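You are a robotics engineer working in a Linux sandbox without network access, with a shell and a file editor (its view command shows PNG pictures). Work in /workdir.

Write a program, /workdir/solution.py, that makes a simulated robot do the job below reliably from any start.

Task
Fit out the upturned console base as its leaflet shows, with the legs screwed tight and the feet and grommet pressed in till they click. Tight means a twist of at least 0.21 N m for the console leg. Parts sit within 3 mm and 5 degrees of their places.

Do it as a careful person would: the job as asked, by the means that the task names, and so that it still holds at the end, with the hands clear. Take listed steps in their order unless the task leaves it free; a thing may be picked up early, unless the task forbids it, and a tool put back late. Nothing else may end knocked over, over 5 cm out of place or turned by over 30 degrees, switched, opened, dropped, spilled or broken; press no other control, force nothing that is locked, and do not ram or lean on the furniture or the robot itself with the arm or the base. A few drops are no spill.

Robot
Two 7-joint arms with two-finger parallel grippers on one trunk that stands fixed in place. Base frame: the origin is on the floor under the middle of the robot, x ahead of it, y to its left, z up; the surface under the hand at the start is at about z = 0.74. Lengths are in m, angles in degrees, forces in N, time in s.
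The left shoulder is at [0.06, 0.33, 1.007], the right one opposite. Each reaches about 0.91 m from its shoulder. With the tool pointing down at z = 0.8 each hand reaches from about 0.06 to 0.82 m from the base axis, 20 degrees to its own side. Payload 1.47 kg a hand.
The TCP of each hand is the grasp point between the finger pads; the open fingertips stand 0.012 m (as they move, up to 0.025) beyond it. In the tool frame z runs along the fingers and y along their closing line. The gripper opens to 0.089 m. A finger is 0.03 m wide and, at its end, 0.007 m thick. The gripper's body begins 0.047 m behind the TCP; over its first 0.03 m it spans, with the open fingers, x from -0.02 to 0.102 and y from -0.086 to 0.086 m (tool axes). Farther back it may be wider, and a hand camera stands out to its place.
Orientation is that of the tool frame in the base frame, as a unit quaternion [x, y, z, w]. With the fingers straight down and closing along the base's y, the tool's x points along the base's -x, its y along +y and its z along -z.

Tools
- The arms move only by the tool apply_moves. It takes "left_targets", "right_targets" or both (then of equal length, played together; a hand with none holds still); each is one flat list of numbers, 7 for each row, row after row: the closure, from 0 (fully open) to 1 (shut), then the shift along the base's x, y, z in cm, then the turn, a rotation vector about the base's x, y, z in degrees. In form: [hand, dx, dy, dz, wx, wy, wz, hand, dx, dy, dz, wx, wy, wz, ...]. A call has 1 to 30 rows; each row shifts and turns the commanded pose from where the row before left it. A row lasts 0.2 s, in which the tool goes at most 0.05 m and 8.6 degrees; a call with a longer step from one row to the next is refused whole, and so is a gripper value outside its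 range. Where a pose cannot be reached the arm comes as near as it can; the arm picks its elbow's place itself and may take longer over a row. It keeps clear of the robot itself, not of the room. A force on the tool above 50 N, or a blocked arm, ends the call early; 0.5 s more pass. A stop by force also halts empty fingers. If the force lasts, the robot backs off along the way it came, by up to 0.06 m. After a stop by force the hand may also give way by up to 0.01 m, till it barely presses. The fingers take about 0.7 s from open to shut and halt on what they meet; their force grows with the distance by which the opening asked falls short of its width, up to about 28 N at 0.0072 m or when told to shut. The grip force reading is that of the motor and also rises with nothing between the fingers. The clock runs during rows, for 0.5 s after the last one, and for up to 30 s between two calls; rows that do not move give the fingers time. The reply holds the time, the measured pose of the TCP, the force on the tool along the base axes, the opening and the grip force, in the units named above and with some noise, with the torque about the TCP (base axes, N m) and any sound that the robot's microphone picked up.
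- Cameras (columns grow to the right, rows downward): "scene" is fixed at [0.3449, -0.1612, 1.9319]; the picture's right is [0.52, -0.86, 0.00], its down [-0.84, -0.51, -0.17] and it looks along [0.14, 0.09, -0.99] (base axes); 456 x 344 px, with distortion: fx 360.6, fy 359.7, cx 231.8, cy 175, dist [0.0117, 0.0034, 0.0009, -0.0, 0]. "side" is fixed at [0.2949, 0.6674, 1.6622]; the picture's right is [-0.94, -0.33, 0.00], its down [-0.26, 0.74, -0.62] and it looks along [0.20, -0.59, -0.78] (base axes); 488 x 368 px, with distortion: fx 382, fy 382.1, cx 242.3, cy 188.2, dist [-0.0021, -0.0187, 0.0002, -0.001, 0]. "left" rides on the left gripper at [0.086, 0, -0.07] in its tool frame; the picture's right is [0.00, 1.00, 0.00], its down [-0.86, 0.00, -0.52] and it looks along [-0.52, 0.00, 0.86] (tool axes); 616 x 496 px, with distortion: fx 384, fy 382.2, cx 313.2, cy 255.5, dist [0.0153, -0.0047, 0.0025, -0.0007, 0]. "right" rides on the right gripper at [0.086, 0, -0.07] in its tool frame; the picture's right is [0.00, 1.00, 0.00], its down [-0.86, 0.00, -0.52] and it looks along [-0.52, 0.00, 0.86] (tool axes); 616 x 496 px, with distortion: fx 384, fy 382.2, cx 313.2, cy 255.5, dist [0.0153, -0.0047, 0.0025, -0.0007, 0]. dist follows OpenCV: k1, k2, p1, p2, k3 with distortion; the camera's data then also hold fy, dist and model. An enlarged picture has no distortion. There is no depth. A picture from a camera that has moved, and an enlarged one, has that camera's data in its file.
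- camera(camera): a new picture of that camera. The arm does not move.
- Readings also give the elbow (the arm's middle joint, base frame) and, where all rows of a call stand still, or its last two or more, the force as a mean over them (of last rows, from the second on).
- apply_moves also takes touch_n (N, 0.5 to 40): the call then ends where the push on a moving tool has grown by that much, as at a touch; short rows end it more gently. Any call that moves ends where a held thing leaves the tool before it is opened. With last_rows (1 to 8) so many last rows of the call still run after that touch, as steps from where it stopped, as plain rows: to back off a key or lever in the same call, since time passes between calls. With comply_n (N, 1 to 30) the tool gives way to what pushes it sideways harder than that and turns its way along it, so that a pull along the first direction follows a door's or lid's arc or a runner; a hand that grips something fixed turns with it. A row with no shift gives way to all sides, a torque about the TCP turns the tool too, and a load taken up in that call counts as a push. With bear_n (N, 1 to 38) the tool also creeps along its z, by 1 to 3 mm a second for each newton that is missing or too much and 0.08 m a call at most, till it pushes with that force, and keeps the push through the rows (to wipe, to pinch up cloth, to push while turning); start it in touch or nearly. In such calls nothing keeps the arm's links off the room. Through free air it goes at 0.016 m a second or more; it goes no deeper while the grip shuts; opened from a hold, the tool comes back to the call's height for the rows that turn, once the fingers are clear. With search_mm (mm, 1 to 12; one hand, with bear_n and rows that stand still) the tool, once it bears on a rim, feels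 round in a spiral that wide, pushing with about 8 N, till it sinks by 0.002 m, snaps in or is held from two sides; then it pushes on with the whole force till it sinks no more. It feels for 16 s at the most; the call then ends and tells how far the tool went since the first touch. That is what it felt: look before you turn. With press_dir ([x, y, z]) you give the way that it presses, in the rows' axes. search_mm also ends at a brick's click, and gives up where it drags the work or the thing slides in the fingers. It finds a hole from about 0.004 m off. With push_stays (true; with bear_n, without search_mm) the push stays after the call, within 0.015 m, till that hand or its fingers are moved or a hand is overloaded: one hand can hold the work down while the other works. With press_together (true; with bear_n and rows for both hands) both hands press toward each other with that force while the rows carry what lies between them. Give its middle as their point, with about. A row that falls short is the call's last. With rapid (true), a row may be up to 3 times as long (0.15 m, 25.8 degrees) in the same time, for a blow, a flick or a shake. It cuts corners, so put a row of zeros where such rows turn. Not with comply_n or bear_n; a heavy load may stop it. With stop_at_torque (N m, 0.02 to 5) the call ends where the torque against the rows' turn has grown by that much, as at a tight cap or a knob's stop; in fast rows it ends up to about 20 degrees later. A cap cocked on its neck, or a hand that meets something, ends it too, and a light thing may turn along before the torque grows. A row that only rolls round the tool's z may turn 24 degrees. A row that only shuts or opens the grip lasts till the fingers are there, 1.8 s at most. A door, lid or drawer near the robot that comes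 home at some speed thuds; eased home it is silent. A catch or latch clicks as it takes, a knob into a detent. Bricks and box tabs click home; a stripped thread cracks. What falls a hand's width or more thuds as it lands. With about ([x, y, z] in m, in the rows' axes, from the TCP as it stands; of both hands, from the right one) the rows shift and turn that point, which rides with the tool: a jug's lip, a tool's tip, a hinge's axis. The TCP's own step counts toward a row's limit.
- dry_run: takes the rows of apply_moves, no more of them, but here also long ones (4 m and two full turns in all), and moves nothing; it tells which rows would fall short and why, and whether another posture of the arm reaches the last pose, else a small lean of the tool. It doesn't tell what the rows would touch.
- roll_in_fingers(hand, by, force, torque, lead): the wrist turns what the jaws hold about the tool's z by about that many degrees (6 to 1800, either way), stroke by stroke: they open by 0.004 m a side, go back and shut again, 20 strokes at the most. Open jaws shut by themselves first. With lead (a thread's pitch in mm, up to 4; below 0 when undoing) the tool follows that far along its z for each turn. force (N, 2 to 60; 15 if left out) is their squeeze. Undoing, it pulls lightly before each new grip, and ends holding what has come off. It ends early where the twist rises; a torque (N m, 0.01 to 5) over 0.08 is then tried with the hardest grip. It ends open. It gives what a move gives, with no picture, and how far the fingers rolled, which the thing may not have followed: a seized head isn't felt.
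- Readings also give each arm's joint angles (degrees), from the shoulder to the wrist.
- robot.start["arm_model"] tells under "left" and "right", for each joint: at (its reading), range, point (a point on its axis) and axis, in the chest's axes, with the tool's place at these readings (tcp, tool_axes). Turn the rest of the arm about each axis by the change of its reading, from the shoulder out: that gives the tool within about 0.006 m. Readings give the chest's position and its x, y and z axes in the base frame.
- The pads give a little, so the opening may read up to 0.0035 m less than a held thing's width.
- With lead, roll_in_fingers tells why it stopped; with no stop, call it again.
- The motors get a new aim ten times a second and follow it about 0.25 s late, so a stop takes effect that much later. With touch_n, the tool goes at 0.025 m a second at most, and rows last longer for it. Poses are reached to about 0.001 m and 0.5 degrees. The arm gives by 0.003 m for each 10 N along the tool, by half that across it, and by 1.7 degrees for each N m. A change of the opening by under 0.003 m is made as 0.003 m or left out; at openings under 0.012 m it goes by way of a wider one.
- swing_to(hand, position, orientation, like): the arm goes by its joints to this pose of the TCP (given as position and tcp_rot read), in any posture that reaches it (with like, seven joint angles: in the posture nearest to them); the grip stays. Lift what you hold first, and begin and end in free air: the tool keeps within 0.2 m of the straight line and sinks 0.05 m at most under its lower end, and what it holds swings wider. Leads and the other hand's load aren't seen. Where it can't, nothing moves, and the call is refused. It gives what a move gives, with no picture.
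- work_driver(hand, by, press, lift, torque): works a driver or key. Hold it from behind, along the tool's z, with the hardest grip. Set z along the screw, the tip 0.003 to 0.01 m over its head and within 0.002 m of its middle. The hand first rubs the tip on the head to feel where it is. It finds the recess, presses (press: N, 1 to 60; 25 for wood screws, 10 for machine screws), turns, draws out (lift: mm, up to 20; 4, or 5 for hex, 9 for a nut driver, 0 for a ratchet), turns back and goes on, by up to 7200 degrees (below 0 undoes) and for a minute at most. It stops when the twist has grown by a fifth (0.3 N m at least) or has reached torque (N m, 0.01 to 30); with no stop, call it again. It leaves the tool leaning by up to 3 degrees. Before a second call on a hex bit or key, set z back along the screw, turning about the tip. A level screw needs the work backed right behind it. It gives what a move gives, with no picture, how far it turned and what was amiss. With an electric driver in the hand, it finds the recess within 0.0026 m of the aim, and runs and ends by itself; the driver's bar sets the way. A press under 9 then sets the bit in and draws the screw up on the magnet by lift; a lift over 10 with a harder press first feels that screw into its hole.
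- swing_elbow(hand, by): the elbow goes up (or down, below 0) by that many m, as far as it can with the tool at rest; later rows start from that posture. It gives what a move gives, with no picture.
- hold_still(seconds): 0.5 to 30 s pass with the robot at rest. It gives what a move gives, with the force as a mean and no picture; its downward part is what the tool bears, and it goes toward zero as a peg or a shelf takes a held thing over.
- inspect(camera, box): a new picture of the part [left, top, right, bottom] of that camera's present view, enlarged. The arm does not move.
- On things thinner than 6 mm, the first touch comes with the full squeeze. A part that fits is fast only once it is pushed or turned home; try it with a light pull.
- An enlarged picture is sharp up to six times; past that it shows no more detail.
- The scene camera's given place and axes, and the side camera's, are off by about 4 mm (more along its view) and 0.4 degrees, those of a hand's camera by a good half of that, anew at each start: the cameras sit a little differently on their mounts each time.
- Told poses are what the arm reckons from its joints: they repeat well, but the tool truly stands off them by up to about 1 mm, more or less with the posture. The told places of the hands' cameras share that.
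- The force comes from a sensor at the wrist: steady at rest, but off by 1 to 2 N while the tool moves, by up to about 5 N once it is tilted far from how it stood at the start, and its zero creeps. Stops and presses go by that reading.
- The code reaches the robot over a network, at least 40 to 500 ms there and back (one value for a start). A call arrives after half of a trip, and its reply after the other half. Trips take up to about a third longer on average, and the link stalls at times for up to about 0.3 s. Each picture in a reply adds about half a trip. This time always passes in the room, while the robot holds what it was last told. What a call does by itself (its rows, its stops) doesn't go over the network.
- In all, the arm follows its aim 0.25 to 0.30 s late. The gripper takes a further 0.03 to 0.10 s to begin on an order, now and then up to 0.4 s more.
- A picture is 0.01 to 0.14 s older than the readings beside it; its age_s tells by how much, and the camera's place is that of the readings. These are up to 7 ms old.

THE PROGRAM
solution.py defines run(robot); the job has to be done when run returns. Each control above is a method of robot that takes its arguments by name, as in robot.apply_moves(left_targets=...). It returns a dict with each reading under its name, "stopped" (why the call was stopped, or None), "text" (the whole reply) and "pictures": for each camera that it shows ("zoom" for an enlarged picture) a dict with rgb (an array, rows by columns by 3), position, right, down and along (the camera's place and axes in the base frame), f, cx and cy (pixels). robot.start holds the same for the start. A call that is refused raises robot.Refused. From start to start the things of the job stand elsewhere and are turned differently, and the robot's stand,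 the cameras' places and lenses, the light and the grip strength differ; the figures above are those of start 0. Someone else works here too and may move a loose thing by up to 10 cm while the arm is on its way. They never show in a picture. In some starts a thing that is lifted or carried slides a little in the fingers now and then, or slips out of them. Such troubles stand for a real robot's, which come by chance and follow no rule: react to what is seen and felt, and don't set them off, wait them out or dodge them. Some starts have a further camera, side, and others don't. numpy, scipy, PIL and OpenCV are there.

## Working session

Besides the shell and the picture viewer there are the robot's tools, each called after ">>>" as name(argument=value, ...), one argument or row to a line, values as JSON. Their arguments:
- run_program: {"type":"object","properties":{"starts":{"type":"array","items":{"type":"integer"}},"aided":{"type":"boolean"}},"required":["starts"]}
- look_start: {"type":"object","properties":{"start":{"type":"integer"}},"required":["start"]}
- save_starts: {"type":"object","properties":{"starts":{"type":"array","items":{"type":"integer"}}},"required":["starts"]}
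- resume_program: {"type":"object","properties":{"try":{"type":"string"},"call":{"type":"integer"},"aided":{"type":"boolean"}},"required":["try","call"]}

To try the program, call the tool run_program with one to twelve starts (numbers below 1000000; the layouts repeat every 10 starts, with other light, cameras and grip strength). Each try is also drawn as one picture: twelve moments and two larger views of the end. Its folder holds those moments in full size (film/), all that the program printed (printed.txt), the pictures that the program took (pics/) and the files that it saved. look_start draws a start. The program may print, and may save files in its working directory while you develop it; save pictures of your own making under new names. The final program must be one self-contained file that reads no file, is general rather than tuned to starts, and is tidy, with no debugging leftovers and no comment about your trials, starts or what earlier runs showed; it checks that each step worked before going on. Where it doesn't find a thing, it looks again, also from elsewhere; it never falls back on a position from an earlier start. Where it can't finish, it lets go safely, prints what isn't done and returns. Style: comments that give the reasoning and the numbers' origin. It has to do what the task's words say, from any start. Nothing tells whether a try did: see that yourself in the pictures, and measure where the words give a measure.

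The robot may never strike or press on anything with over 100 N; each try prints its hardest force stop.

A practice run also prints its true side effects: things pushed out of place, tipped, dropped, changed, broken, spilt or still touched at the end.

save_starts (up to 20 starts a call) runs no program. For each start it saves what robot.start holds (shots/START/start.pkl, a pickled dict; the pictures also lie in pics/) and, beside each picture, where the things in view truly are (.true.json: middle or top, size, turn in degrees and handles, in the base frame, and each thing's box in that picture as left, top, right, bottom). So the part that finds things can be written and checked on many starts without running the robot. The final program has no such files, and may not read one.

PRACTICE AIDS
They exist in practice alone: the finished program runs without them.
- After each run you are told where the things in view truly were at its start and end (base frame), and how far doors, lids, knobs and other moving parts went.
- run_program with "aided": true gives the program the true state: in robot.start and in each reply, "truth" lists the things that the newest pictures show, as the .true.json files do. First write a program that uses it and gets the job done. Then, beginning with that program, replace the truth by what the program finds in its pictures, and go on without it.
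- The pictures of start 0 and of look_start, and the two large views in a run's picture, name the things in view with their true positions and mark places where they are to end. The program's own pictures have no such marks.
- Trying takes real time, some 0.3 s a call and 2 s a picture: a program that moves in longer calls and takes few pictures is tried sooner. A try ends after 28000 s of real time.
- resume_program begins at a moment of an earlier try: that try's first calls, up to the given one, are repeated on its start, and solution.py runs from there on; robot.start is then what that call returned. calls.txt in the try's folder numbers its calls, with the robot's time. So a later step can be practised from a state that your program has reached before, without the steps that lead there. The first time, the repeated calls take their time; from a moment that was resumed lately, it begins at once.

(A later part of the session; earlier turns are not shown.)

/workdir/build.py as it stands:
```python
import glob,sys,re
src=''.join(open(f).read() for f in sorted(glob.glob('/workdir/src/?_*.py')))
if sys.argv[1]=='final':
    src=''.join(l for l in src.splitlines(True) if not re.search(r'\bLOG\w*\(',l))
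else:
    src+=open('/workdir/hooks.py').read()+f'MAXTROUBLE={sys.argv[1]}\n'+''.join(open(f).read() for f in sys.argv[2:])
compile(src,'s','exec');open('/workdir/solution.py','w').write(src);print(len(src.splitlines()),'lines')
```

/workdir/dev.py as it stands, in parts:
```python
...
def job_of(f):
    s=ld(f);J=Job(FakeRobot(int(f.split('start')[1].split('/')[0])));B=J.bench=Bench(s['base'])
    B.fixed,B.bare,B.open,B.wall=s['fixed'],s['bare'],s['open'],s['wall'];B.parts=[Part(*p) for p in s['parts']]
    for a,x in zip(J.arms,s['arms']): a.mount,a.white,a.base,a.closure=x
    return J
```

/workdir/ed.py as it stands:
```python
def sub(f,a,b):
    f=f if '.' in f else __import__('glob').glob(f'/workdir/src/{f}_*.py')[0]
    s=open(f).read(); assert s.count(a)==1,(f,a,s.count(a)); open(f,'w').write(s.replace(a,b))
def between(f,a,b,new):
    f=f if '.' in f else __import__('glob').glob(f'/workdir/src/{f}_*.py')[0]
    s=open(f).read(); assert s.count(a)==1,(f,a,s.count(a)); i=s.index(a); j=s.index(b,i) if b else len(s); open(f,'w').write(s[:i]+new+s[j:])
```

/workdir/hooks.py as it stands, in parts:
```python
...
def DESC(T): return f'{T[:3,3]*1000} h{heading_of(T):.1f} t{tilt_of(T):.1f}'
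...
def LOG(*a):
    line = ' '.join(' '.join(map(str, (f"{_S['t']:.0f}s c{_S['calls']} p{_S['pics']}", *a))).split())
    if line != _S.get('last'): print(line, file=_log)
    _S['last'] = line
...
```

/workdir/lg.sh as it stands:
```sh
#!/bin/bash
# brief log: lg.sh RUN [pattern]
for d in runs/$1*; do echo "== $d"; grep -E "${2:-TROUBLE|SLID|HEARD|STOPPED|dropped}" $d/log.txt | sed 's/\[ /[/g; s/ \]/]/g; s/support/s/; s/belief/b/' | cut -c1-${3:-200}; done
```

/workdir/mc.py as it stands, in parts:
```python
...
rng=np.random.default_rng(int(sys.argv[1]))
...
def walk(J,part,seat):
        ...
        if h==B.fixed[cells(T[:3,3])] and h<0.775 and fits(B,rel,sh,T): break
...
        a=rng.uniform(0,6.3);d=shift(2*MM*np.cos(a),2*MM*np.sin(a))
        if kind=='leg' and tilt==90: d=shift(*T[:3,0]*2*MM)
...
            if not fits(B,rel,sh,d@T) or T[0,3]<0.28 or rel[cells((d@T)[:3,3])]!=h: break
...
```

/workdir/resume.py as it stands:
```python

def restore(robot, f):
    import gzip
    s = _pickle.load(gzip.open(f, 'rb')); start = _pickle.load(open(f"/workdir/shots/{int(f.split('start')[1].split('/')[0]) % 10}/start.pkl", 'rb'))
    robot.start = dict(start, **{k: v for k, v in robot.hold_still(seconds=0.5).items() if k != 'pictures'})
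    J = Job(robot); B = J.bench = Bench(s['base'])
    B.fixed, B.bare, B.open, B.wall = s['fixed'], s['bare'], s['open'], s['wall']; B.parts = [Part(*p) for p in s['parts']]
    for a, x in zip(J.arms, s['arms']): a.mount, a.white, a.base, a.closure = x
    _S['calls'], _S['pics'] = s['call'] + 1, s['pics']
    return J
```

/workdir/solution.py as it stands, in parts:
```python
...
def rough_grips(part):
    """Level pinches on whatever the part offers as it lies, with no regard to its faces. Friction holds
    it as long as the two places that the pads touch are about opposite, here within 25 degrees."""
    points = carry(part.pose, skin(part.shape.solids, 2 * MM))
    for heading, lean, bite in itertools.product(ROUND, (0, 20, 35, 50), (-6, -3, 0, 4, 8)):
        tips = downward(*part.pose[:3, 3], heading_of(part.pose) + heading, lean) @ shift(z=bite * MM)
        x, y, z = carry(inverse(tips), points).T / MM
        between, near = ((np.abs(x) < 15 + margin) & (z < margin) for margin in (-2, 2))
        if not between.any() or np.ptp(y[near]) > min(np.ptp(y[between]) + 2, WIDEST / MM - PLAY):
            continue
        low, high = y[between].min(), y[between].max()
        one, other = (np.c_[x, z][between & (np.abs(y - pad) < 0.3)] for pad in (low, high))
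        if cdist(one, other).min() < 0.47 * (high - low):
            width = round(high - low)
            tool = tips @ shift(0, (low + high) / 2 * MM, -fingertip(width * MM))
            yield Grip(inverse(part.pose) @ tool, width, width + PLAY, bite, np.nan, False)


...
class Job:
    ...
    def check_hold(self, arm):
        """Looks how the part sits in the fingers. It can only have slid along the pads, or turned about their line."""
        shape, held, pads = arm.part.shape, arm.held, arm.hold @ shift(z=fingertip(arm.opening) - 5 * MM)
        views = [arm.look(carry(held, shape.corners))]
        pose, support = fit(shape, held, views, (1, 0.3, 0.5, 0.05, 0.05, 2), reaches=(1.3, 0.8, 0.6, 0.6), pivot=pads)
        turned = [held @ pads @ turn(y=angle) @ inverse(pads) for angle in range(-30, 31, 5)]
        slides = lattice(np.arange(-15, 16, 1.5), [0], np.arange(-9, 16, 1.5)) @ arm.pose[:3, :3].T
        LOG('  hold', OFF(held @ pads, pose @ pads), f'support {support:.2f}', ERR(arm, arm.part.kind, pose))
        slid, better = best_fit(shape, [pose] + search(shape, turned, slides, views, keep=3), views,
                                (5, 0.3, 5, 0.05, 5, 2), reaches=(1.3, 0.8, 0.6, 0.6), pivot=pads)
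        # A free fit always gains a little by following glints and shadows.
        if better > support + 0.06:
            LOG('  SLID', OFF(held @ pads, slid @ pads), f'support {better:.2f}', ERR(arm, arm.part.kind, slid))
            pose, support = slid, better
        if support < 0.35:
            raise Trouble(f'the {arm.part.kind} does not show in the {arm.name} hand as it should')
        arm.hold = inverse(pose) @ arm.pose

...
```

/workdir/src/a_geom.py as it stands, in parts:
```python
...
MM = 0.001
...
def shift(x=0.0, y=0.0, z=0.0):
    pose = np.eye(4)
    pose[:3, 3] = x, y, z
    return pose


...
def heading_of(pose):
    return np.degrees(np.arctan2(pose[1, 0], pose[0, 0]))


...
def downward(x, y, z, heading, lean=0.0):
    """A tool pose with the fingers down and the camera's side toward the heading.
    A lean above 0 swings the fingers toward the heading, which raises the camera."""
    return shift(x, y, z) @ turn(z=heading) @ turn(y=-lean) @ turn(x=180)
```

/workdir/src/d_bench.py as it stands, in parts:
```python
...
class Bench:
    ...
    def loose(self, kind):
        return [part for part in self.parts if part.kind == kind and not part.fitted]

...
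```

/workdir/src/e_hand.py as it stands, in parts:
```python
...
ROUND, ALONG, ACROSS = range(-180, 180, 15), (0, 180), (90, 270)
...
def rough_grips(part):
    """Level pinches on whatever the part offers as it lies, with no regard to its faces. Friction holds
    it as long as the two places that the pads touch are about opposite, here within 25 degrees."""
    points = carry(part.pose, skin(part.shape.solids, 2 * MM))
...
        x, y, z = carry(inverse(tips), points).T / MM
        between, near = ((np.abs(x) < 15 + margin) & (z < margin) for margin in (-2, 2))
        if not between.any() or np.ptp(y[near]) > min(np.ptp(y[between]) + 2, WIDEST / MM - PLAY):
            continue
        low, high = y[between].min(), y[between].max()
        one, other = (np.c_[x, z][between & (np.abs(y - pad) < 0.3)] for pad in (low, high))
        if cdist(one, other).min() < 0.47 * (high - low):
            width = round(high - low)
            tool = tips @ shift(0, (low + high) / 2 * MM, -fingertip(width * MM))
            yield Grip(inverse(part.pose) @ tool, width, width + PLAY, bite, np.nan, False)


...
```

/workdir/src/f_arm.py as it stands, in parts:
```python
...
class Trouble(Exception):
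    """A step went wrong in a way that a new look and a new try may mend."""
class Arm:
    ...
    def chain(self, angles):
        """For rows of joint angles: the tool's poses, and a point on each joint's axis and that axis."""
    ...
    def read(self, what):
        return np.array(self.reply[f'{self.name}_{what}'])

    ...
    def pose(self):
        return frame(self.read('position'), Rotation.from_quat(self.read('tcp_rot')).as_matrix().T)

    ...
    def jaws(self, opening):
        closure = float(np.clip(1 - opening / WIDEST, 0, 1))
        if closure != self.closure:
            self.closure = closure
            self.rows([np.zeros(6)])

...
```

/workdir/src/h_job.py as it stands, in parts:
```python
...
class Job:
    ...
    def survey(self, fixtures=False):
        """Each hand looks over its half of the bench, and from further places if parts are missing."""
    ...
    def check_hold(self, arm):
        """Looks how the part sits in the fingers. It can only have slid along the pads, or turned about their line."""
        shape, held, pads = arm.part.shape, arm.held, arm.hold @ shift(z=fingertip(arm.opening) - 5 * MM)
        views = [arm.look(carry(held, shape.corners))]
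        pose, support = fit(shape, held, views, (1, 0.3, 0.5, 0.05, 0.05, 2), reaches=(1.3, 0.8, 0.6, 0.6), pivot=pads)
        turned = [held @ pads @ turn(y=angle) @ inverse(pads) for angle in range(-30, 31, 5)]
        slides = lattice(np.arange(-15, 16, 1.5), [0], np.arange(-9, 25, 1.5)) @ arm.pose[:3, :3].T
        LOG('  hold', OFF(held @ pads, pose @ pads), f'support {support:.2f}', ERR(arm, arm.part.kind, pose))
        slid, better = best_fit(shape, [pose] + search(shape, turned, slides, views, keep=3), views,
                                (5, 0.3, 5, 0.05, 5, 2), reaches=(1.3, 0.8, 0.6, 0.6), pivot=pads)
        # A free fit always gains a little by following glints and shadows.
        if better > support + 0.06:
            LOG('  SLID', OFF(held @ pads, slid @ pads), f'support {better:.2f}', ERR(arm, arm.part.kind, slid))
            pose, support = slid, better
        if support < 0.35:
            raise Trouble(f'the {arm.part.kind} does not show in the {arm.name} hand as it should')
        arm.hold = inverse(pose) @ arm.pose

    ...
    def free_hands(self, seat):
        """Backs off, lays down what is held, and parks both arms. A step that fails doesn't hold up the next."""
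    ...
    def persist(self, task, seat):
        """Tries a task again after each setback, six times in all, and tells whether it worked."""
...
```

View /workdir/v/a.png

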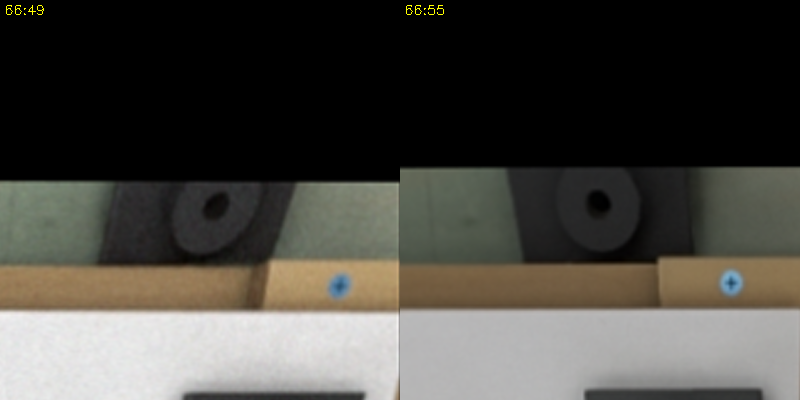

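```bash
cd /workdir; python - <<'E'
from ed import *
sub('e',"""    for heading, lean, bite in itertools.product(ROUND, (0, 20, 35, 50), (-6, -3, 0, 4, 8)):
        tips = downward(*part.pose[:3, 3], heading_of(part.pose) + heading, lean) @ shift(z=bite * MM)
""","""    for heading, lean, offset, bite in itertools.product(ROUND, (-20, 0, 20, 35, 50), (0, -9, 9), (-6, -3, 0, 4, 8)):
        tips = downward(*part.pose[:3, 3], heading_of(part.pose) + heading, lean) @ shift(offset * MM, 0, bite * MM)
""")
sub('h',"np.arange(-9, 16, 1.5)) @","np.arange(-9, 25, 1.5)) @")
sub('mc.py',"if rng.random()<0.5:","if rng.random()<0.9:")
sub('mc.py',"for k in range(40):","for k in range(70):")
E
cat > g5.py <<'E'
import sys;sys.argv=['',0]
from mc import *
dev.LOG=print
J=job_of('runs/026_start66/state365.gz');t0=time.time();print(walk(J,J.bench.loose('plate')[0],J.seats[4]),time.time()-t0)
E
python g5.py; (timeout 520 python mc.py 21 200 > v/m1.txt 2>&1 &) ; timeout 520 python mc.py 22 200 > v/m2.txt 2>&1; sleep 10; cat v/m1.txt v/m2.txt | sed "s/np.str_//g; s/[(')]//g" | cut -c1-700
```

```text
choose near left plate right [711.54 -39.88 749.69] head 94.9 tilt 21.3 aside cost 23.1 w28/38 bite-6 pitchnan lean20 slope0 h5 2
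choose near left plate left [400.   -20.   750.69] head -100.1 tilt 21.3 into_seat cost 0.3 w28/48 bite3 pitch0 lean21 slope5 h-26 1
['aside28', 'into_seat28'] 2.190384864807129
53 start41 near right leg [ 485.36 -543.15  756.04] head 18.1 tilt 90.0 [FAIL] 1s
[foot, 0, ok, 13, foot, 35, ok, 4, foot, 90, ok, 3, foot, 180, aside, 7, foot, 180, ok, 9, grommet, 0, ok, 16, grommet, 72, aside, 1, grommet, 72, ok, 3, grommet, 90, aside, 2, grommet, 90, ok, 4, grommet, 180, aside, 2, grommet, 180, ok, 9, leg, 0, ok, 6, leg, 90, FAIL, 1, leg, 90, aside, 6, leg, 90, ok, 38, leg, 180, ok, 7, plate, -120, aside, 1, plate, -120, ok, 2, plate, -23, aside, 2, plate, -23, ok, 13, plate, 0, ok, 16, plate, 23, aside, 4, plate, 23, ok, 15, plate, 90, aside, 1, plate, 90, ok, 6, plate, 120, aside, 1, plate, 120, ok, 3, plate, 180, ok, 5]
```

```bash
cd /workdir; sleep 5; cat v/m1.txt | head -5 | cut -c1-200; echo ---; cat v/m2.txt | head -5 | cut -c1-200; cat > x.py <<'E'
def run(robot):
    J = restore(robot, '/workdir/runs/026_start66/state290.gz')
    seat = J.seats[sum(p.fitted for p in J.bench.parts)]
    J.free_hands(seat); J.survey()
    print(J.persist(J.fill, seat))
    J.free_hands(seat)
E
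python build.py 3 resume.py x.py
```

```text
[((np.str_('foot'), 0, 'ok'), 16), ((np.str_('foot'), 35, 'aside'), 1), ((np.str_('foot'), 35, 'ok'), 2), ((np.str_('foot'), 90, 'ok'), 5), ((np.str_('foot'), 180, 'aside'), 4), ((np.str_('foot'), 180
---
53 start41 near right leg [ 485.36 -543.15  756.04] head 18.1 tilt 90.0 ['FAIL'] 1s
[((np.str_('foot'), 0, 'ok'), 13), ((np.str_('foot'), 35, 'ok'), 4), ((np.str_('foot'), 90, 'ok'), 3), ((np.str_('foot'), 180, 'aside'), 7), ((np.str_('foot'), 180, 'ok'), 9), ((np.str_('grommet'), 0,
1602 lines
```

>>> resume_program(
  try="026_start66",
  call=290,
)

```text
start 66: the program ran to its end; ended at 619 s after 132 calls; force stops 0; side effects: none; picture: runs/027_start66/film.png
truly, at the start (base frame, m): leg plate middle [0.447, 0.238, 0.751], turned 38.0 degrees; leg plate middle [0.819, -0.308, 0.751], turned 180.0 degrees; leg plate middle [0.756, 0.227, 0.751], turned 149.0 degrees; leg plate middle [0.51, -0.3, 0.755], turned -90.0 degrees; plinth board middle [0.526, 0.457, 0.771], turned 6.0 degrees; plinth board middle [0.62, -0.406, 0.775], turned 0.0 degrees; console leg middle [0.433, 0.061, 0.756], turned -19.0 degrees; glide foot middle [0.369, 0.223, 0.751], turned -161.0 degrees; console leg middle [0.514, -0.183, 0.768], turned -173.0 degrees; glide foot middle [0.412, -0.163, 0.751], turned -112.0 degrees; console leg middle [0.569, 0.231, 0.768], turned -95.0 degrees; glide foot middle [0.735, 0.317, 0.751], turned -177.0 degrees; console leg middle [0.63, -0.213, 0.768], turned -145.0 degrees; glide foot middle [0.342, -0.303, 0.751], turned 23.0 degrees; cable grommet middle [0.743, -0.179, 0.752], turned -139.0 degrees; console base middle [0.585, 0.03, 0.773], turned -90.0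 degrees
truly, at the end (base frame, m): leg plate middle [0.63, 0.125, 0.773], turned -89.0 degrees; leg plate middle [0.539, 0.124, 0.773], turned -89.0 degrees; leg plate middle [0.54, -0.066, 0.773], turned 91.0 degrees; leg plate middle [0.63, -0.066, 0.773], turned -90.0 degrees; plinth board middle [0.526, 0.457, 0.771], turned 6.0 degrees; plinth board middle [0.62, -0.406, 0.775], turned 0.0 degrees; console leg middle [0.433, 0.061, 0.756], turned -19.0 degrees; glide foot middle [0.369, 0.223, 0.751], turned -161.0 degrees; console leg middle [0.514, -0.183, 0.768], turned -173.0 degrees; glide foot middle [0.412, -0.163, 0.751], turned -112.0 degrees; console leg middle [0.569, 0.231, 0.768], turned -95.0 degrees; glide foot middle [0.735, 0.317, 0.751], turned -177.0 degrees; console leg middle [0.63, -0.213, 0.768], turned -145.0 degrees; glide foot middle [0.342, -0.303, 0.751], turned 23.0 degrees; cable grommet middle [0.585, 0.03, 0.768], turned -135.0 degrees
True
```

```bash
cd /workdir; ./lg.sh 027 . 150 | grep -v -E "found (leg|foot|plinth)" | cut -d' ' -f3-
```

```text
p58 found plate 0.7 [711.1 -40. 749.7] h94.3 t19.8
p58 choose near left plate right [711.1 -40. 749.7] h94.3 t19.8 aside cost 23.1 w28/38 bite-6 pitchnan lean20 slope0 h4 2
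p59 study [711.6 -41. 748.8] h94.2 t21.2 s 0.86 b 0.91
p60 study [711.7 -41.1 749.3] h94.3 t21.8 s 0.86 b 0.90
p60 choose near left plate right [711.7 -41.1 749.6] h94.3 t21.8 aside cost 23.1 w28/38 bite-6 pitchnan lean20 slope0 h4 2
p60 grip 28.0 [-0.5 0.8 0.2][-0. -0.5 0.1] [0.3 0. 0.4]
p61 hold [-0.3 0.3 0.2][-0. 0. 0.4] s 0.87
p62 hold [-0.4 0.1 -0.][-0. 0. -0.1] s 0.83
p62 set down [-0.3 0. -0.9][0.2 -0.1 -0.2] True
p62 choose near left plate left [400. -20. 750.5] h135.0 t0.0 into_seat cost -0.0 w28/48 bite3 pitch0 lean0 slope0 h-45 1
p63 study [400.6 -17.4 749.4] h135.0 t1.0 s 0.81 b 0.88
p64 study [400.7 -17.5 750.] h135.0 t1.1 s 0.79 b 0.86
p64 choose near left plate left [400.7 -17.5 750.] h135.0 t0.0 into_seat cost 0.0 w28/48 bite3 pitch0 lean0 slope0 h-45 1
p64 grip 28.0 [-0.4 -0.3 -0.6][-0. -0.1 0.3] [-0.4 0.4 0.2]
p65 hold [-0.5 0.1 0.2][0. 0. -0.2] s 0.78
p66 hold [-0.5 0.3 0.3][0. 0. 0.4] s 0.76
p66 insert [-0.3 -0.4 23.][-0.1 0.1 0.1] [-0.5 0.7 0.1] []
p66 insert [-0.4 -0.4 23.][-0.2 0.2 0.1] [-2. 0.9 6.1] []
p66 insert [0.1 0.5 -0.3][-1.1 0.2 0.] [-0.7 0.3 -0.1] []
p67 seat [-0. 0.8 -0.9][-0.1 0.2 0.4] s 0.73
```

```bash
cd /workdir; cat > stress.py <<'E'

# test hook: lets parts go in mid-carry
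_rng = None; _armed = [False]
_swing, _fill = Arm.swing_to, Job.fill
def _fill2(self, seat, attempt):
    global _rng
    if _rng is None: _rng = np.random.default_rng(int(abs(self.robot.start['pictures']['left']['rgb'].astype(int).sum())) % 100000)
    if attempt == 0: _armed[0] = _rng.random() < PDROP[seat.kind]
    return _fill(self, seat, attempt)
def _swing2(self, pose, angles):
    if self.part and _armed[0] and _rng.random() < 0.75:
        _armed[0] = False
        f = _rng.uniform(0.1, 1.0); q = self.read('joint angles') * (1 - f) + f * angles
        _swing(self, self.chain(q[None])[0][0], q)
        LOG('DROP', self.part.kind, DESC(self.held))
        kind, self.part = self.part.kind, None
        self.jaws(self.opening + 0.008)
        raise Trouble(f'test drop')
    return _swing(self, pose, angles)
Arm.swing_to, Job.fill = _swing2, _fill2
PDROP = dict(grommet=0.7, plate=0.4, leg=0.4, plinth=0.5, foot=0.4)
E
python build.py 30 stress.py
```

```text
1607 lines
```

>>> run_program(
  starts=[70,71,72,73,74,75,76,77],
  aided=true,
)

```text
start 70: the program ran to its end; ended at 2046 s after 1232 calls; force stops 0; side effects: none; picture: runs/028_start70/film.png
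truly, at the start (base frame, m): leg plate middle [0.319, 0.116, 0.751], turned -22.0 degrees; leg plate middle [0.434, -0.078, 0.751], turned -14.0 degrees; leg plate middle [0.742, 0.159, 0.751], turned 166.0 degrees; leg plate middle [0.51, -0.35, 0.755], turned -90.0 degrees; plinth board middle [0.62, 0.416, 0.775], turned 180.0 degrees; plinth board middle [0.62, -0.456, 0.775], turned 0.0 degrees; console leg middle [0.429, -0.002, 0.756], turned -127.0 degrees; glide foot middle [0.764, 0.285, 0.751], turned -63.0 degrees; console leg middle [0.38, -0.454, 0.756], turned 41.0 degrees; glide foot middle [0.414, -0.197, 0.751], turned -173.0 degrees; console leg middle [0.721, 0.056, 0.756], turned -125.0 degrees; glide foot middle [0.325, 0.042, 0.751], turned 126.0 degrees; console leg middle [0.811, -0.274, 0.756], turned -156.0 degrees; glide foot middle [0.324, -0.21, 0.751], turned -179.0 degrees; cable grommet middle [0.743, -0.361, 0.751], turned -119.0 degrees; console base middle [0.585, -0.02, 0.773], turned -90.0 degrees
truly, at the end (base frame, m): leg plate middle [0.54, -0.115, 0.773], turned -89.0 degrees; leg plate middle [0.54, 0.075, 0.773], turned -90.0 degrees; leg plate middle [0.63, 0.075, 0.773], turned 90.0 degrees; leg plate middle [0.63, -0.115, 0.773], turned -90.0 degrees; plinth board middle [0.528, -0.02, 0.801], turned -90.0 degrees; plinth board middle [0.641, -0.02, 0.801], turned 90.0 degrees; console leg middle [0.54, -0.115, 0.814], turned 30.0 degrees; glide foot middle [0.63, 0.075, 0.845], turned -94.0 degrees; glide foot middle [0.54, 0.075, 0.845], turned -146.0 degrees; console leg middle [0.54, 0.075, 0.814], turned -65.0 degrees; glide foot middle [0.54, -0.115, 0.845], turned 113.0 degrees; console leg middle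 [0.63, -0.115, 0.814], turned 110.0 degrees; glide foot middle [0.63, -0.115, 0.845], turned 177.0 degrees; cable grommet middle [0.585, -0.02, 0.768], turned -83.0 degrees
far right leg: the leg slipped out of the right hand
far left leg: test drop
near left leg: test drop
near right foot: test drop
near left foot: test drop
The console base is fitted out.

start 71: the program ran to its end; ended at 2098 s after 1360 calls; force stops 0; side effects: none; picture: runs/028_start71/film.png
truly, at the start (base frame, m): leg plate middle [0.348, 0.201, 0.751], turned 55.0 degrees; leg plate middle [0.762, -0.243, 0.751], turned 132.0 degrees; leg plate middle [0.408, -0.114, 0.751], turned 36.0 degrees; leg plate middle [0.877, -0.39, 0.751], turned 136.0 degrees; plinth board middle [0.62, 0.316, 0.775], turned 180.0 degrees; plinth board middle [0.62, -0.556, 0.775], turned 0.0 degrees; console leg middle [0.613, 0.249, 0.768], turned -172.0 degrees; glide foot middle [0.391, 0.086, 0.751], turned 155.0 degrees; console leg middle [0.768, -0.14, 0.756], turned 117.0 degrees; glide foot middle [0.38, -0.247, 0.751], turned -48.0 degrees; console leg middle [0.44, 0.009, 0.756], turned -82.0 degrees; glide foot middle [0.735, 0.096, 0.751], turned -85.0 degrees; console leg middle [0.611, -0.408, 0.768], turned -26.0 degrees; glide foot middle [0.452, -0.398, 0.751], turned -142.0 degrees; cable grommet middle [0.745, -0.38, 0.754], turned -90.0 degrees; console base middle [0.585, -0.12, 0.773], turned -90.0 degrees
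truly, at the end (base frame, m): leg plate middle [0.54, -0.215, 0.773], turned 90.0 degrees; leg plate middle [0.629, -0.025, 0.773], turned 90.0 degrees; leg plate middle [0.63, -0.214, 0.773], turned 90.0 degrees; leg plate middle [0.539, -0.025, 0.773], turned 90.0 degrees; plinth board middle [0.528, -0.12, 0.801], turned -90.0 degrees; plinth board middle [0.641, -0.119, 0.801], turned 90.0 degrees; console leg middle [0.54, -0.215, 0.814], turned -75.0 degrees; glide foot middle [0.54, -0.025, 0.845], turned -9.0 degrees; console leg middle [0.63, -0.215, 0.814], turned 60.0 degrees; glide foot middle [0.63, -0.215, 0.845], turned -63.0 degrees; console leg middle [0.54, -0.025, 0.814], turned -141.0 degrees; glide foot middle [0.54, -0.215, 0.845], turned 172.0 degrees; console leg middle [0.63, -0.025, 0.814], turned -119.0 degrees; glide foot middle [0.63, -0.025, 0.845], turned -95.0 degrees; cable grommet middle [0.585, -0.12, 0.768], turned 26.0 degrees; console base middle [0.585, -0.12, 0.773], turned -90.0 degrees
grommet: test drop
near right plate: test drop
near plinth: test drop
far left foot: test drop
near left foot: test drop
The console base is fitted out.

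start 72: the program ran to its end; ended at 3067 s after 2085 calls; force stops 0; side effects: none; picture: runs/028_start72/film.png
truly, at the start (base frame, m): leg plate middle [0.371, 0.295, 0.751], turned -149.0 degrees; leg plate middle [0.404, -0.231, 0.751], turned 87.0 degrees; leg plate middle [0.719, 0.205, 0.753], turned -178.0 degrees; leg plate middle [0.442, -0.467, 0.75], turned 19.0 degrees; plinth board middle [0.62, 0.316, 0.775], turned 180.0 degrees; plinth board middle [0.62, -0.556, 0.775], turned 0.0 degrees; console leg middle [0.786, 0.109, 0.756], turned 9.0 degrees; glide foot middle [0.397, -0.064, 0.751], turned -2.0 degrees; console leg middle [0.745, -0.482, 0.756], turned 16.0 degrees; glide foot middle [0.763, -0.161, 0.751], turned 2.0 degrees; console leg middle [0.719, 0.048, 0.756], turned 71.0 degrees; glide foot middle [0.358, 0.16, 0.751], turned -49.0 degrees; console leg middle [0.618, -0.369, 0.768], turned -153.0 degrees; glide foot middle [0.587, -0.45, 0.753], turned -90.0 degrees; cable grommet middle [0.772, -0.308, 0.751], turned -33.0 degrees; console base middle [0.585, -0.12, 0.773], turned -90.0 degrees
truly, at the end (base frame, m): leg plate middle [0.629, -0.025, 0.773], turned 90.0 degrees; leg plate middle [0.63, -0.215, 0.773], turned 89.0 degrees; leg plate middle [0.54, -0.025, 0.773], turned 90.0 degrees; leg plate middle [0.54, -0.215, 0.773], turned -90.0 degrees; plinth board middle [0.528, -0.121, 0.801], turned -90.0 degrees; plinth board middle [0.642, -0.12, 0.801], turned 90.0 degrees; console leg middle [0.54, -0.215, 0.814], turned -76.0 degrees; glide foot middle [0.63, -0.025, 0.845], turned 178.0 degrees; console leg middle [0.63, -0.025, 0.814], turned -120.0 degrees; glide foot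 middle [0.54, -0.215, 0.845], turned 159.0 degrees; console leg middle [0.54, -0.025, 0.814], turned 180.0 degrees; glide foot middle [0.54, -0.025, 0.845], turned 115.0 degrees; console leg middle [0.63, -0.215, 0.814], turned 50.0 degrees; glide foot middle [0.63, -0.215, 0.845], turned -59.0 degrees; cable grommet middle [0.585, -0.12, 0.768], turned 102.0 degrees; console base middle [0.585, -0.12, 0.773], turned -90.0 degrees
grommet: test drop
near right plate: test drop
far left plate: test drop
near left plate: test drop
near left leg: test drop
near plinth: test drop
far right foot: test drop
near right foot: test drop
near left foot: the foot is no longer where it was
near left foot: test drop
The console base is fitted out.

start 73: the program ran to its end; ended at 3921 s after 2453 calls; force stops 0; side effects: none; picture: runs/028_start73/film.png
truly, at the start (base frame, m): leg plate middle [0.351, 0.117, 0.751], turned 32.0 degrees; leg plate middle [0.455, -0.205, 0.751], turned 31.0 degrees; leg plate middle [0.403, 0.248, 0.751], turned -150.0 degrees; leg plate middle [0.51, -0.35, 0.755], turned -90.0 degrees; plinth board middle [0.62, 0.416, 0.775], turned 180.0 degrees; plinth board middle [0.62, -0.456, 0.775], turned 0.0 degrees; console leg middle [0.76, 0.251, 0.756], turned -166.0 degrees; glide foot middle [0.587, 0.21, 0.753], turned -90.0 degrees; console leg middle [0.415, -0.332, 0.756], turned 81.0 degrees; glide foot middle [0.371, 0.009, 0.751], turned -48.0 degrees; console leg middle [0.661, 0.263, 0.768], turned -119.0 degrees; glide foot middle [0.745, 0.164, 0.751], turned 116.0 degrees; console leg middle [0.736, -0.198, 0.756], turned 128.0 degrees; glide foot middle [0.805, -0.353, 0.751], turned 42.0 degrees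; cable grommet middle [0.774, -0.079, 0.751], turned 125.0 degrees; console base middle [0.585, -0.02, 0.773], turned -90.0 degrees
truly, at the end (base frame, m): leg plate middle [0.54, -0.115, 0.773], turned -90.0 degrees; leg plate middle [0.629, 0.075, 0.773], turned 90.0 degrees; leg plate middle [0.539, 0.075, 0.773], turned -90.0 degrees; leg plate middle [0.63, -0.115, 0.773], turned -91.0 degrees; plinth board middle [0.528, -0.019, 0.801], turned -90.0 degrees; plinth board middle [0.641, -0.02, 0.801], turned 90.0 degrees; console leg middle [0.63, 0.075, 0.814], turned -77.0 degrees; glide foot middle [0.54, -0.115, 0.845], turned -127.0 degrees; console leg middle [0.63, -0.115, 0.814], turned 44.0 degrees; glide foot middle [0.63, -0.115, 0.845], turned -131.0 degrees; console leg middle [0.54, -0.115, 0.814], turned 27.0 degrees; glide foot middle [0.63, 0.075, 0.845], turned 16.0 degrees; console leg middle [0.54, 0.075, 0.814], turned -60.0 degrees; glide foot middle [0.583, 0.059, 0.783], turned -160.0 degrees; cable grommet middle [0.585, -0.02, 0.768], turned 7.0 degrees
far right plate: the plate slipped out of the right hand
near right plate: the plate is no longer where it was
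near right leg: test drop
near plinth: test drop
far right foot: test drop
far left foot: test drop
far left foot: the foot has turned too far in the fingers
near left foot: no foot is to be seen
near left foot: no foot is to be seen
near left foot: no foot is to be seen
near left foot: no foot is to be seen
near left foot: no foot is to be seen
near left foot: no foot is to be seen
Not done: near left foot

start 74: the program ran to its end; ended at 1074 s after 774 calls; force stops 0; side effects: none; picture: runs/028_start74/film.png
truly, at the start (base frame, m): leg plate middle [0.453, 0.181, 0.75], turned 98.0 degrees; leg plate middle [0.348, -0.338, 0.751], turned 2.0 degrees; leg plate middle [0.458, 0.302, 0.752], turned 63.0 degrees; leg plate middle [0.51, -0.35, 0.755], turned -90.0 degrees; plinth board middle [0.62, 0.416, 0.775], turned 180.0 degrees; plinth board middle [0.62, -0.456, 0.775], turned 0.0 degrees; console leg middle [0.605, 0.231, 0.768], turned -9.0 degrees; glide foot middle [0.405, 0.028, 0.751], turned -12.0 degrees; console leg middle [0.431, -0.243, 0.756], turned -108.0 degrees; glide foot middle [0.405, -0.097, 0.751], turned -170.0 degrees; console leg middle [0.661, 0.245, 0.768], turned 80.0 degrees; glide foot middle [0.749, 0.068, 0.751], turned 127.0 degrees; console leg middle [0.622, -0.199, 0.768], turned -84.0 degrees; glide foot middle [0.803, -0.339, 0.751], turned -4.0 degrees; cable grommet middle [0.74, -0.06, 0.751], turned -72.0 degrees; console base middle [0.585, -0.02, 0.773], turned -90.0 degrees
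truly, at the end (base frame, m): leg plate middle [0.453, 0.181, 0.75], turned 98.0 degrees; leg plate middle [0.543, -0.216, 0.762], turned 68.0 degrees; leg plate middle [0.458, 0.302, 0.752], turned 63.0 degrees; leg plate middle [0.63, -0.114, 0.773], turned -90.0 degrees; plinth board middle [0.62, 0.416, 0.775], turned 180.0 degrees; plinth board middle [0.62, -0.456, 0.775], turned 0.0 degrees; console leg middle [0.605, 0.231, 0.768], turned -9.0 degrees; glide foot middle [0.405, 0.028, 0.751], turned -12.0 degrees; console leg middle [0.431, -0.243, 0.756], turned -108.0 degrees; glide foot middle [0.405, -0.097, 0.751], turned -170.0 degrees; console leg middle [0.661, 0.245, 0.768], turned 80.0 degrees; glide foot middle [0.749, 0.068, 0.751], turned 127.0 degrees; console leg middle [0.622, -0.199, 0.768], turned -84.0 degrees; glide foot middle [0.803, -0.339, 0.751], turned -4.0 degrees; cable grommet middle [0.585, -0.02, 0.768], turned -76.0 degrees
grommet: test drop
near right plate: test drop
near right plate: the fingers did not close squarely on the plate
near right plate: the fingers did not close squarely on the plate
near right plate: the fingers met something on their way to the plate
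near right plate: the fingers did not close squarely on the plate
near right plate: the fingers did not close squarely on the plate
Not done: near right plate, far left plate, near left plate, far right leg, near right leg, far left leg, near left leg, far plinth, near plinth, far right foot, near right foot, far left foot, near left foot

start 75: the program ran to its end; ended at 3020 s after 2216 calls; force stops 0; side effects: none; picture: runs/028_start75/film.png
truly, at the start (base frame, m): leg plate middle [0.418, -0.073, 0.751], turned 98.0 degrees; leg plate middle [0.324, -0.187, 0.751], turned 146.0 degrees; leg plate middle [0.346, 0.217, 0.751], turned 98.0 degrees; leg plate middle [0.456, -0.214, 0.751], turned 94.0 degrees; plinth board middle [0.62, 0.416, 0.775], turned 180.0 degrees; plinth board middle [0.62, -0.456, 0.775], turned 0.0 degrees; console leg middle [0.763, 0.255, 0.756], turned -110.0 degrees; glide foot middle [0.587, 0.21, 0.753], turned -90.0 degrees; console leg middle [0.567, -0.313, 0.768], turned -156.0 degrees; glide foot middle [0.397, 0.014, 0.751], turned -70.0 degrees; console leg middle [0.781, 0.144, 0.756], turned 90.0 degrees; glide foot middle [0.417, 0.267, 0.751], turned -66.0 degrees; console leg middle [0.833, -0.299, 0.756], turned 138.0 degrees; glide foot middle [0.814, -0.409, 0.751], turned -154.0 degrees; cable grommet middle [0.731, -0.15, 0.751], turned -66.0 degrees; console base middle [0.585, -0.02, 0.773], turned -90.0 degrees
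truly, at the end (base frame, m): leg plate middle [0.63, 0.075, 0.773], turned 90.0 degrees; leg plate middle [0.629, -0.115, 0.773], turned 90.0 degrees; leg plate middle [0.54, -0.115, 0.773], turned 90.0 degrees; leg plate middle [0.54, 0.075, 0.773], turned 90.0 degrees; plinth board middle [0.62, 0.416, 0.775], turned 180.0 degrees; plinth board middle [0.62, -0.456, 0.775], turned 0.0 degrees; console leg middle [0.61, 0.139, 0.772], turned 105.0 degrees; glide foot middle [0.587, 0.21, 0.753], turned -90.0 degrees; console leg middle [0.54, -0.115, 0.814], turned 14.0 degrees; glide foot middle [0.397, 0.014, 0.751], turned -70.0 degrees; console leg middle [0.63, 0.075, 0.814], turned 127.0 degrees; glide foot middle [0.417, 0.267, 0.751], turned -66.0 degrees; console leg middle [0.63, -0.115, 0.814], turned 6.0 degrees; glide foot middle [0.814, -0.409, 0.751], turned -154.0 degrees; cable grommet middle [0.585, -0.02, 0.768], turned 22.0 degrees
grommet: test drop
far left plate: test drop
far right leg: test drop
far right leg: the leg slipped out of the right hand
far right leg: the leg slipped out of the right hand
near right leg: the leg slipped out of the right hand
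near right leg: test drop
near left leg: no leg is to be seen
near left leg: no leg is to be seen
near left leg: no leg is to be seen
near left leg: no leg is to be seen
near left leg: no leg is to be seen
near left leg: no leg is to be seen
Not done: near left leg, far plinth, near plinth, far right foot, near right foot, far left foot, near left foot

start 76: the program ran to its end; ended at 2898 s after 2247 calls; force stops 0; side effects: none; picture: runs/028_start76/film.png
truly, at the start (base frame, m): leg plate middle [0.447, 0.238, 0.751], turned 38.0 degrees; leg plate middle [0.819, -0.308, 0.751], turned 180.0 degrees; leg plate middle [0.756, 0.227, 0.751], turned 149.0 degrees; leg plate middle [0.51, -0.3, 0.755], turned -90.0 degrees; plinth board middle [0.526, 0.457, 0.771], turned 6.0 degrees; plinth board middle [0.62, -0.406, 0.775], turned 0.0 degrees; console leg middle [0.433, 0.061, 0.756], turned -19.0 degrees; glide foot middle [0.369, 0.223, 0.751], turned -161.0 degrees; console leg middle [0.514, -0.183, 0.768], turned -173.0 degrees; glide foot middle [0.412, -0.163, 0.751], turned -112.0 degrees; console leg middle [0.569, 0.231, 0.768], turned -95.0 degrees; glide foot middle [0.735, 0.317, 0.751], turned -177.0 degrees; console leg middle [0.63, -0.213, 0.768], turned -145.0 degrees; glide foot middle [0.342, -0.303, 0.751], turned 23.0 degrees; cable grommet middle [0.743, -0.179, 0.752], turned -139.0 degrees; console base middle [0.585, 0.03, 0.773], turned -90.0 degrees
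truly, at the end (base frame, m): leg plate middle [0.54, 0.125, 0.773], turned -90.0 degrees; leg plate middle [0.629, 0.125, 0.773], turned 90.0 degrees; leg plate middle [0.539, -0.065, 0.773], turned 90.0 degrees; leg plate middle [0.63, -0.065, 0.773], turned -90.0 degrees; plinth board middle [0.526, 0.457, 0.771], turned 6.0 degrees; plinth board middle [0.62, -0.406, 0.775], turned 0.0 degrees; console leg middle [0.63, -0.065, 0.814], turned -119.0 degrees; glide foot middle [0.369, 0.223, 0.751], turned -161.0 degrees; console leg middle [0.471, -0.045, 0.769], turned 24.0 degrees; glide foot middle [0.412, -0.163, 0.751], turned -112.0 degrees; console leg middle [0.63, 0.125, 0.814], turned -133.0 degrees; glide foot middle [0.735, 0.317, 0.751], turned -177.0 degrees; console leg middle [0.54, -0.065, 0.814], turned -36.0 degrees; glide foot middle [0.342, -0.303, 0.751], turned 23.0 degrees; cable grommet middle [0.585, 0.03, 0.768], turned -36.0 degrees
grommet: test drop
grommet: the grommet is no longer where it was
far right plate: the plate slipped out of the right hand
far left plate: test drop
far left plate: the plate is no longer where it was
near left plate: no plate is in reach
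near left plate: no plate is in reach
near left plate: no plate is in reach
near left plate: test drop
far right leg: the leg slipped out of the left hand
far left leg: test drop
near left leg: no leg is to be seen
near left leg: no leg is to be seen
near left leg: no leg is to be seen
near left leg: no leg is to be seen
near left leg: no leg is to be seen
near left leg: no leg is to be seen
Not done: near left leg, far plinth, near plinth, far right foot, near right foot, far left foot, near left foot

start 77: the program ran to its end; ended at 3001 s after 1743 calls; force stops 0; side effects: pl leg0 on the floor; picture: runs/028_start77/film.png
truly, at the start (base frame, m): leg plate middle [0.436, 0.303, 0.751], turned -43.0 degrees; leg plate middle [0.51, -0.25, 0.755], turned -90.0 degrees; leg plate middle [0.44, 0.034, 0.751], turned 125.0 degrees; leg plate middle [0.417, -0.196, 0.751], turned 40.0 degrees; plinth board middle [0.62, 0.416, 0.775], turned 180.0 degrees; plinth board middle [0.62, -0.456, 0.775], turned 0.0 degrees; console leg middle [0.527, 0.233, 0.768], turned 152.0 degrees; glide foot middle [0.555, 0.156, 0.753], turned 94.0 degrees; console leg middle [0.427, -0.334, 0.756], turned 153.0 degrees; glide foot middle [0.783, -0.378, 0.751], turned -145.0 degrees; console leg middle [0.73, 0.316, 0.756], turned 2.0 degrees; glide foot middle [0.587, 0.31, 0.753], turned -90.0 degrees; console leg middle [0.623, -0.266, 0.768], turned 120.0 degrees; glide foot middle [0.84, -0.268, 0.751], turned 12.0 degrees; cable grommet middle [0.756, 0.127, 0.751], turned 36.0 degrees; console base middle [0.585, -0.02, 0.773], turned -90.0 degrees
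truly, at the end (base frame, m): leg plate middle [0.54, -0.115, 0.773], turned -90.0 degrees; leg plate middle [0.63, 0.075, 0.773], turned -90.0 degrees; leg plate middle [0.54, 0.075, 0.773], turned 90.0 degrees; leg plate middle [0.631, -0.115, 0.773], turned 90.0 degrees; plinth board middle [0.62, 0.416, 0.775], turned 180.0 degrees; plinth board middle [0.62, -0.456, 0.775], turned 0.0 degrees; console leg middle [0.253, 0.649, 0.016], turned 146.0 degrees; glide foot middle [0.555, 0.156, 0.753], turned 94.0 degrees; console leg middle [0.54, -0.115, 0.814], turned -138.0 degrees; glide foot middle [0.783, -0.378, 0.751], turned -145.0 degrees; console leg middle [0.63, 0.075, 0.814], turned 11.0 degrees; glide foot middle [0.587, 0.31, 0.753], turned -90.0 degrees; console leg middle [0.63, -0.115, 0.814], turned -32.0 degrees; glide foot middle [0.84, -0.268, 0.751], turned 12.0 degrees; cable grommet middle [0.585, -0.02, 0.768], turned -163.0 degrees
grommet: test drop
far right plate: the plate slipped out of the right hand
far right plate: test drop
far right leg: test drop
near right leg: test drop
near left leg: no leg is to be seen
near left leg: no leg is to be seen
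near left leg: no leg is to be seen
near left leg: test drop
near left leg: no leg is to be seen
near left leg: no leg is to be seen
Not done: near left leg, far plinth, near plinth, far right foot, near right foot, far left foot, near left foot
```

```bash
cd /workdir; for s in 73 74 75 76 77; do echo == $s; grep -E "DROP|TROUBLE" runs/028_start$s/log.txt | grep -v "test drop" | sed 's/ <.*//' | cut -d' ' -f2- | cut -c1-90 | tr '\n' ';'; echo; done; grep -A14 "DROP plate" runs/028_start74/log.txt | grep -E "plate" | cut -c1-150; grep -E "study|choose|grip" runs/028_start74/log.txt | tail -22 | cut -d' ' -f3- | cut -c1-150 | head -12
```

```text
== 73
c228 p35 TROUBLE the plate slipped out of the right hand;c346 p55 TROUBLE the plate is no longer where it was;c615 p99 DROP leg [645.1 255.4 833.7] h-26.9 t86.7;c933 p148 DROP plinth [614.9 267.7 886.3] h-149.9 t0.3;c1125 p181 DROP foot [529.4 -38.3 856.2] h-18.3 t0.3;c1335 p212 DROP foot [580.8 35.1 882.3] h64.8 t1.0;c1534 p246 TROUBLE the foot has turned too far in the fingers;c1752 p282 TROUBLE no foot is to be seen;c1889 p308 TROUBLE no foot is to be seen;c2029 p334 TROUBLE no foot is to be seen;c2169 p360 TROUBLE no foot is to be seen;c2309 p386 TROUBLE no foot is to be seen;c2449 p412 TROUBLE no foot is to be seen;
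== 74
c161 p26 DROP grommet [573.5 75.1 835.1] h124.7 t0.6;c327 p53 DROP plate [ 495.9 -206. 846.1] h62.6 t0.2;c415 p68 TROUBLE the fingers did not close squarely on the plate;c504 p83 TROUBLE the fingers did not close squarely on the plate;c591 p98 TROUBLE the fingers met something on their way to the plate;c680 p113 TROUBLE the fingers did not close squarely on the plate;c769 p128 TROUBLE the fingers did not close squarely on the plate;
== 75
c161 p26 DROP grommet [ 718.1 -131.3 829.5] h72.2 t0.2;c377 p60 DROP plate [622.5 64.9 828.6] h90.5 t0.1;c538 p88 DROP leg [621.3 136.7 843.5] h-30.3 t59.4;c699 p117 TROUBLE the leg slipped out of the right hand;c855 p145 TROUBLE the leg slipped out of the right hand;c1096 p186 TROUBLE the leg slipped out of the right hand;c1254 p215 DROP leg [ 493.2 -128. 853.5] h98.0 t0.2;c1510 p257 TROUBLE no leg is to be seen;c1651 p283 TROUBLE no leg is to be seen;c1791 p309 TROUBLE no leg is to be seen;c1931 p335 TROUBLE no leg is to be seen;c2071 p361 TROUBLE no leg is to be seen;c2211 p387 TROUBLE no leg is to be seen;
== 76
c161 p26 DROP grommet [693.7 -80.7 830.5] h174.4 t3.0;c317 p52 TROUBLE the grommet is no longer where it was;c453 p74 TROUBLE the plate slipped out of the right hand;c604 p100 DROP plate [555.6 158.7 846.3] h62.3 t13.0;c692 p115 TROUBLE the plate is no longer where it was;c823 p137 TROUBLE no plate is in reach;c910 p152 TROUBLE no plate is in reach;c996 p167 TROUBLE no plate is in reach;c1090 p183 DROP plate [539.8 125.5 827.6] h-89.0 t0.1;c1124 p188 TROUBLE the leg slipped out of the left hand;c1347 p223 DROP leg [448.1 -89.4 866. ] h-145.0 t63.4;c1542 p256 TROUBLE no leg is to be seen;c1683 p282 TROUBLE no leg is to be seen;c1823 p308 TROUBLE no leg is to be seen;c1963 p334 TROUBLE no leg is to be seen;c2103 p360 TROUBLE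 no leg is to be seen;c2243 p386 TROUBLE no leg is to be seen;
== 77
c193 p30 DROP grommet [427.7 -87.4 833.3] h131.1 t0.3;c351 p54 TROUBLE the plate slipped out of the right hand;c446 p70 DROP plate [ 579.2 -134.9 838.3] h79.1 t0.0;c676 p107 DROP leg [ 584.2 -303.7 837.9] h-151.6 t83.9;c836 p133 DROP leg [570.5 64.3 888.1] h167.3 t84.6;c1080 p173 TROUBLE no leg is to be seen;c1221 p199 TROUBLE no leg is to be seen;c1361 p225 TROUBLE no leg is to be seen;c1457 p242 DROP leg [510.7 89. 842.6] h119.2 t87.5;c1598 p268 TROUBLE no leg is to be seen;c1738 p294 TROUBLE no leg is to be seen;
479s c327 p53 DROP plate [ 495.9 -206. 846.1] h62.6 t0.2
570s c402 p66 found plate 0.65 [ 547.9 -224.8 765.5] h89.0 t0.0
570s c402 p66 found plate 0.77 [458.2 301.9 751.7] h62.8 t22.3
p68 study [ 547.9 -224.5 764.1] h88.1 t1.4 support 0.64 belief 0.78 err [-0.1 -1.5 2.1] dt -179
p68 choose near right plate right [ 547.9 -224.5 764.1] h88.1 t0.0 into_seat cost -0.4 w28/48 bite3 pitch0 lean0 slope0 h13 1
p68 grip 48.1 [ 0.3 -0.4 0.5][ 0.2 -0.1 -0.1] [-0.7 0. 0. ]
p81 choose near right plate right [ 548.2 -224.4 765.5] h88.6 t0.0 into_seat cost -0.3 w28/48 bite3 pitch0 lean0 slope0 h-16 1
p82 study [ 547.5 -223.8 763.4] h87.7 t1.3 support 0.63 belief 0.78 err [-0.5 -0.8 1.4] dt -179
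p83 study [ 547.5 -223.7 763.6] h87.7 t1.1 support 0.62 belief 0.77 err [-0.5 -0.7 1.6] dt -179
p83 choose near right plate right [ 547.5 -223.7 763.6] h87.7 t0.0 into_seat cost -0.2 w28/48 bite3 pitch0 lean0 slope0 h-17 1
p83 grip 48.3 [ 0.4 -0.1 0.4][ 0.1 -0.4 -0.2] [-0.5 0.4 0. ]
p96 choose near right plate right [ 547.3 -224.5 763.6] h89.1 t19.6 into_seat cost -0.2 w28/48 bite3 pitch0 lean20 slope-6 h29 2
p97 study [ 543.5 -225.5 756.4] h89.4 t12.9 support 0.54 belief 0.66
p98 study [ 545.2 -225.2 758.6] h88.9 t10.8 support 0.53 belief 0.63
p98 choose near right plate right [ 545.2 -225.2 758.6] h88.9 t10.8 into_seat cost 0.3 w28/48 bite3 pitch0 lean11 slope-7 h44 1
```

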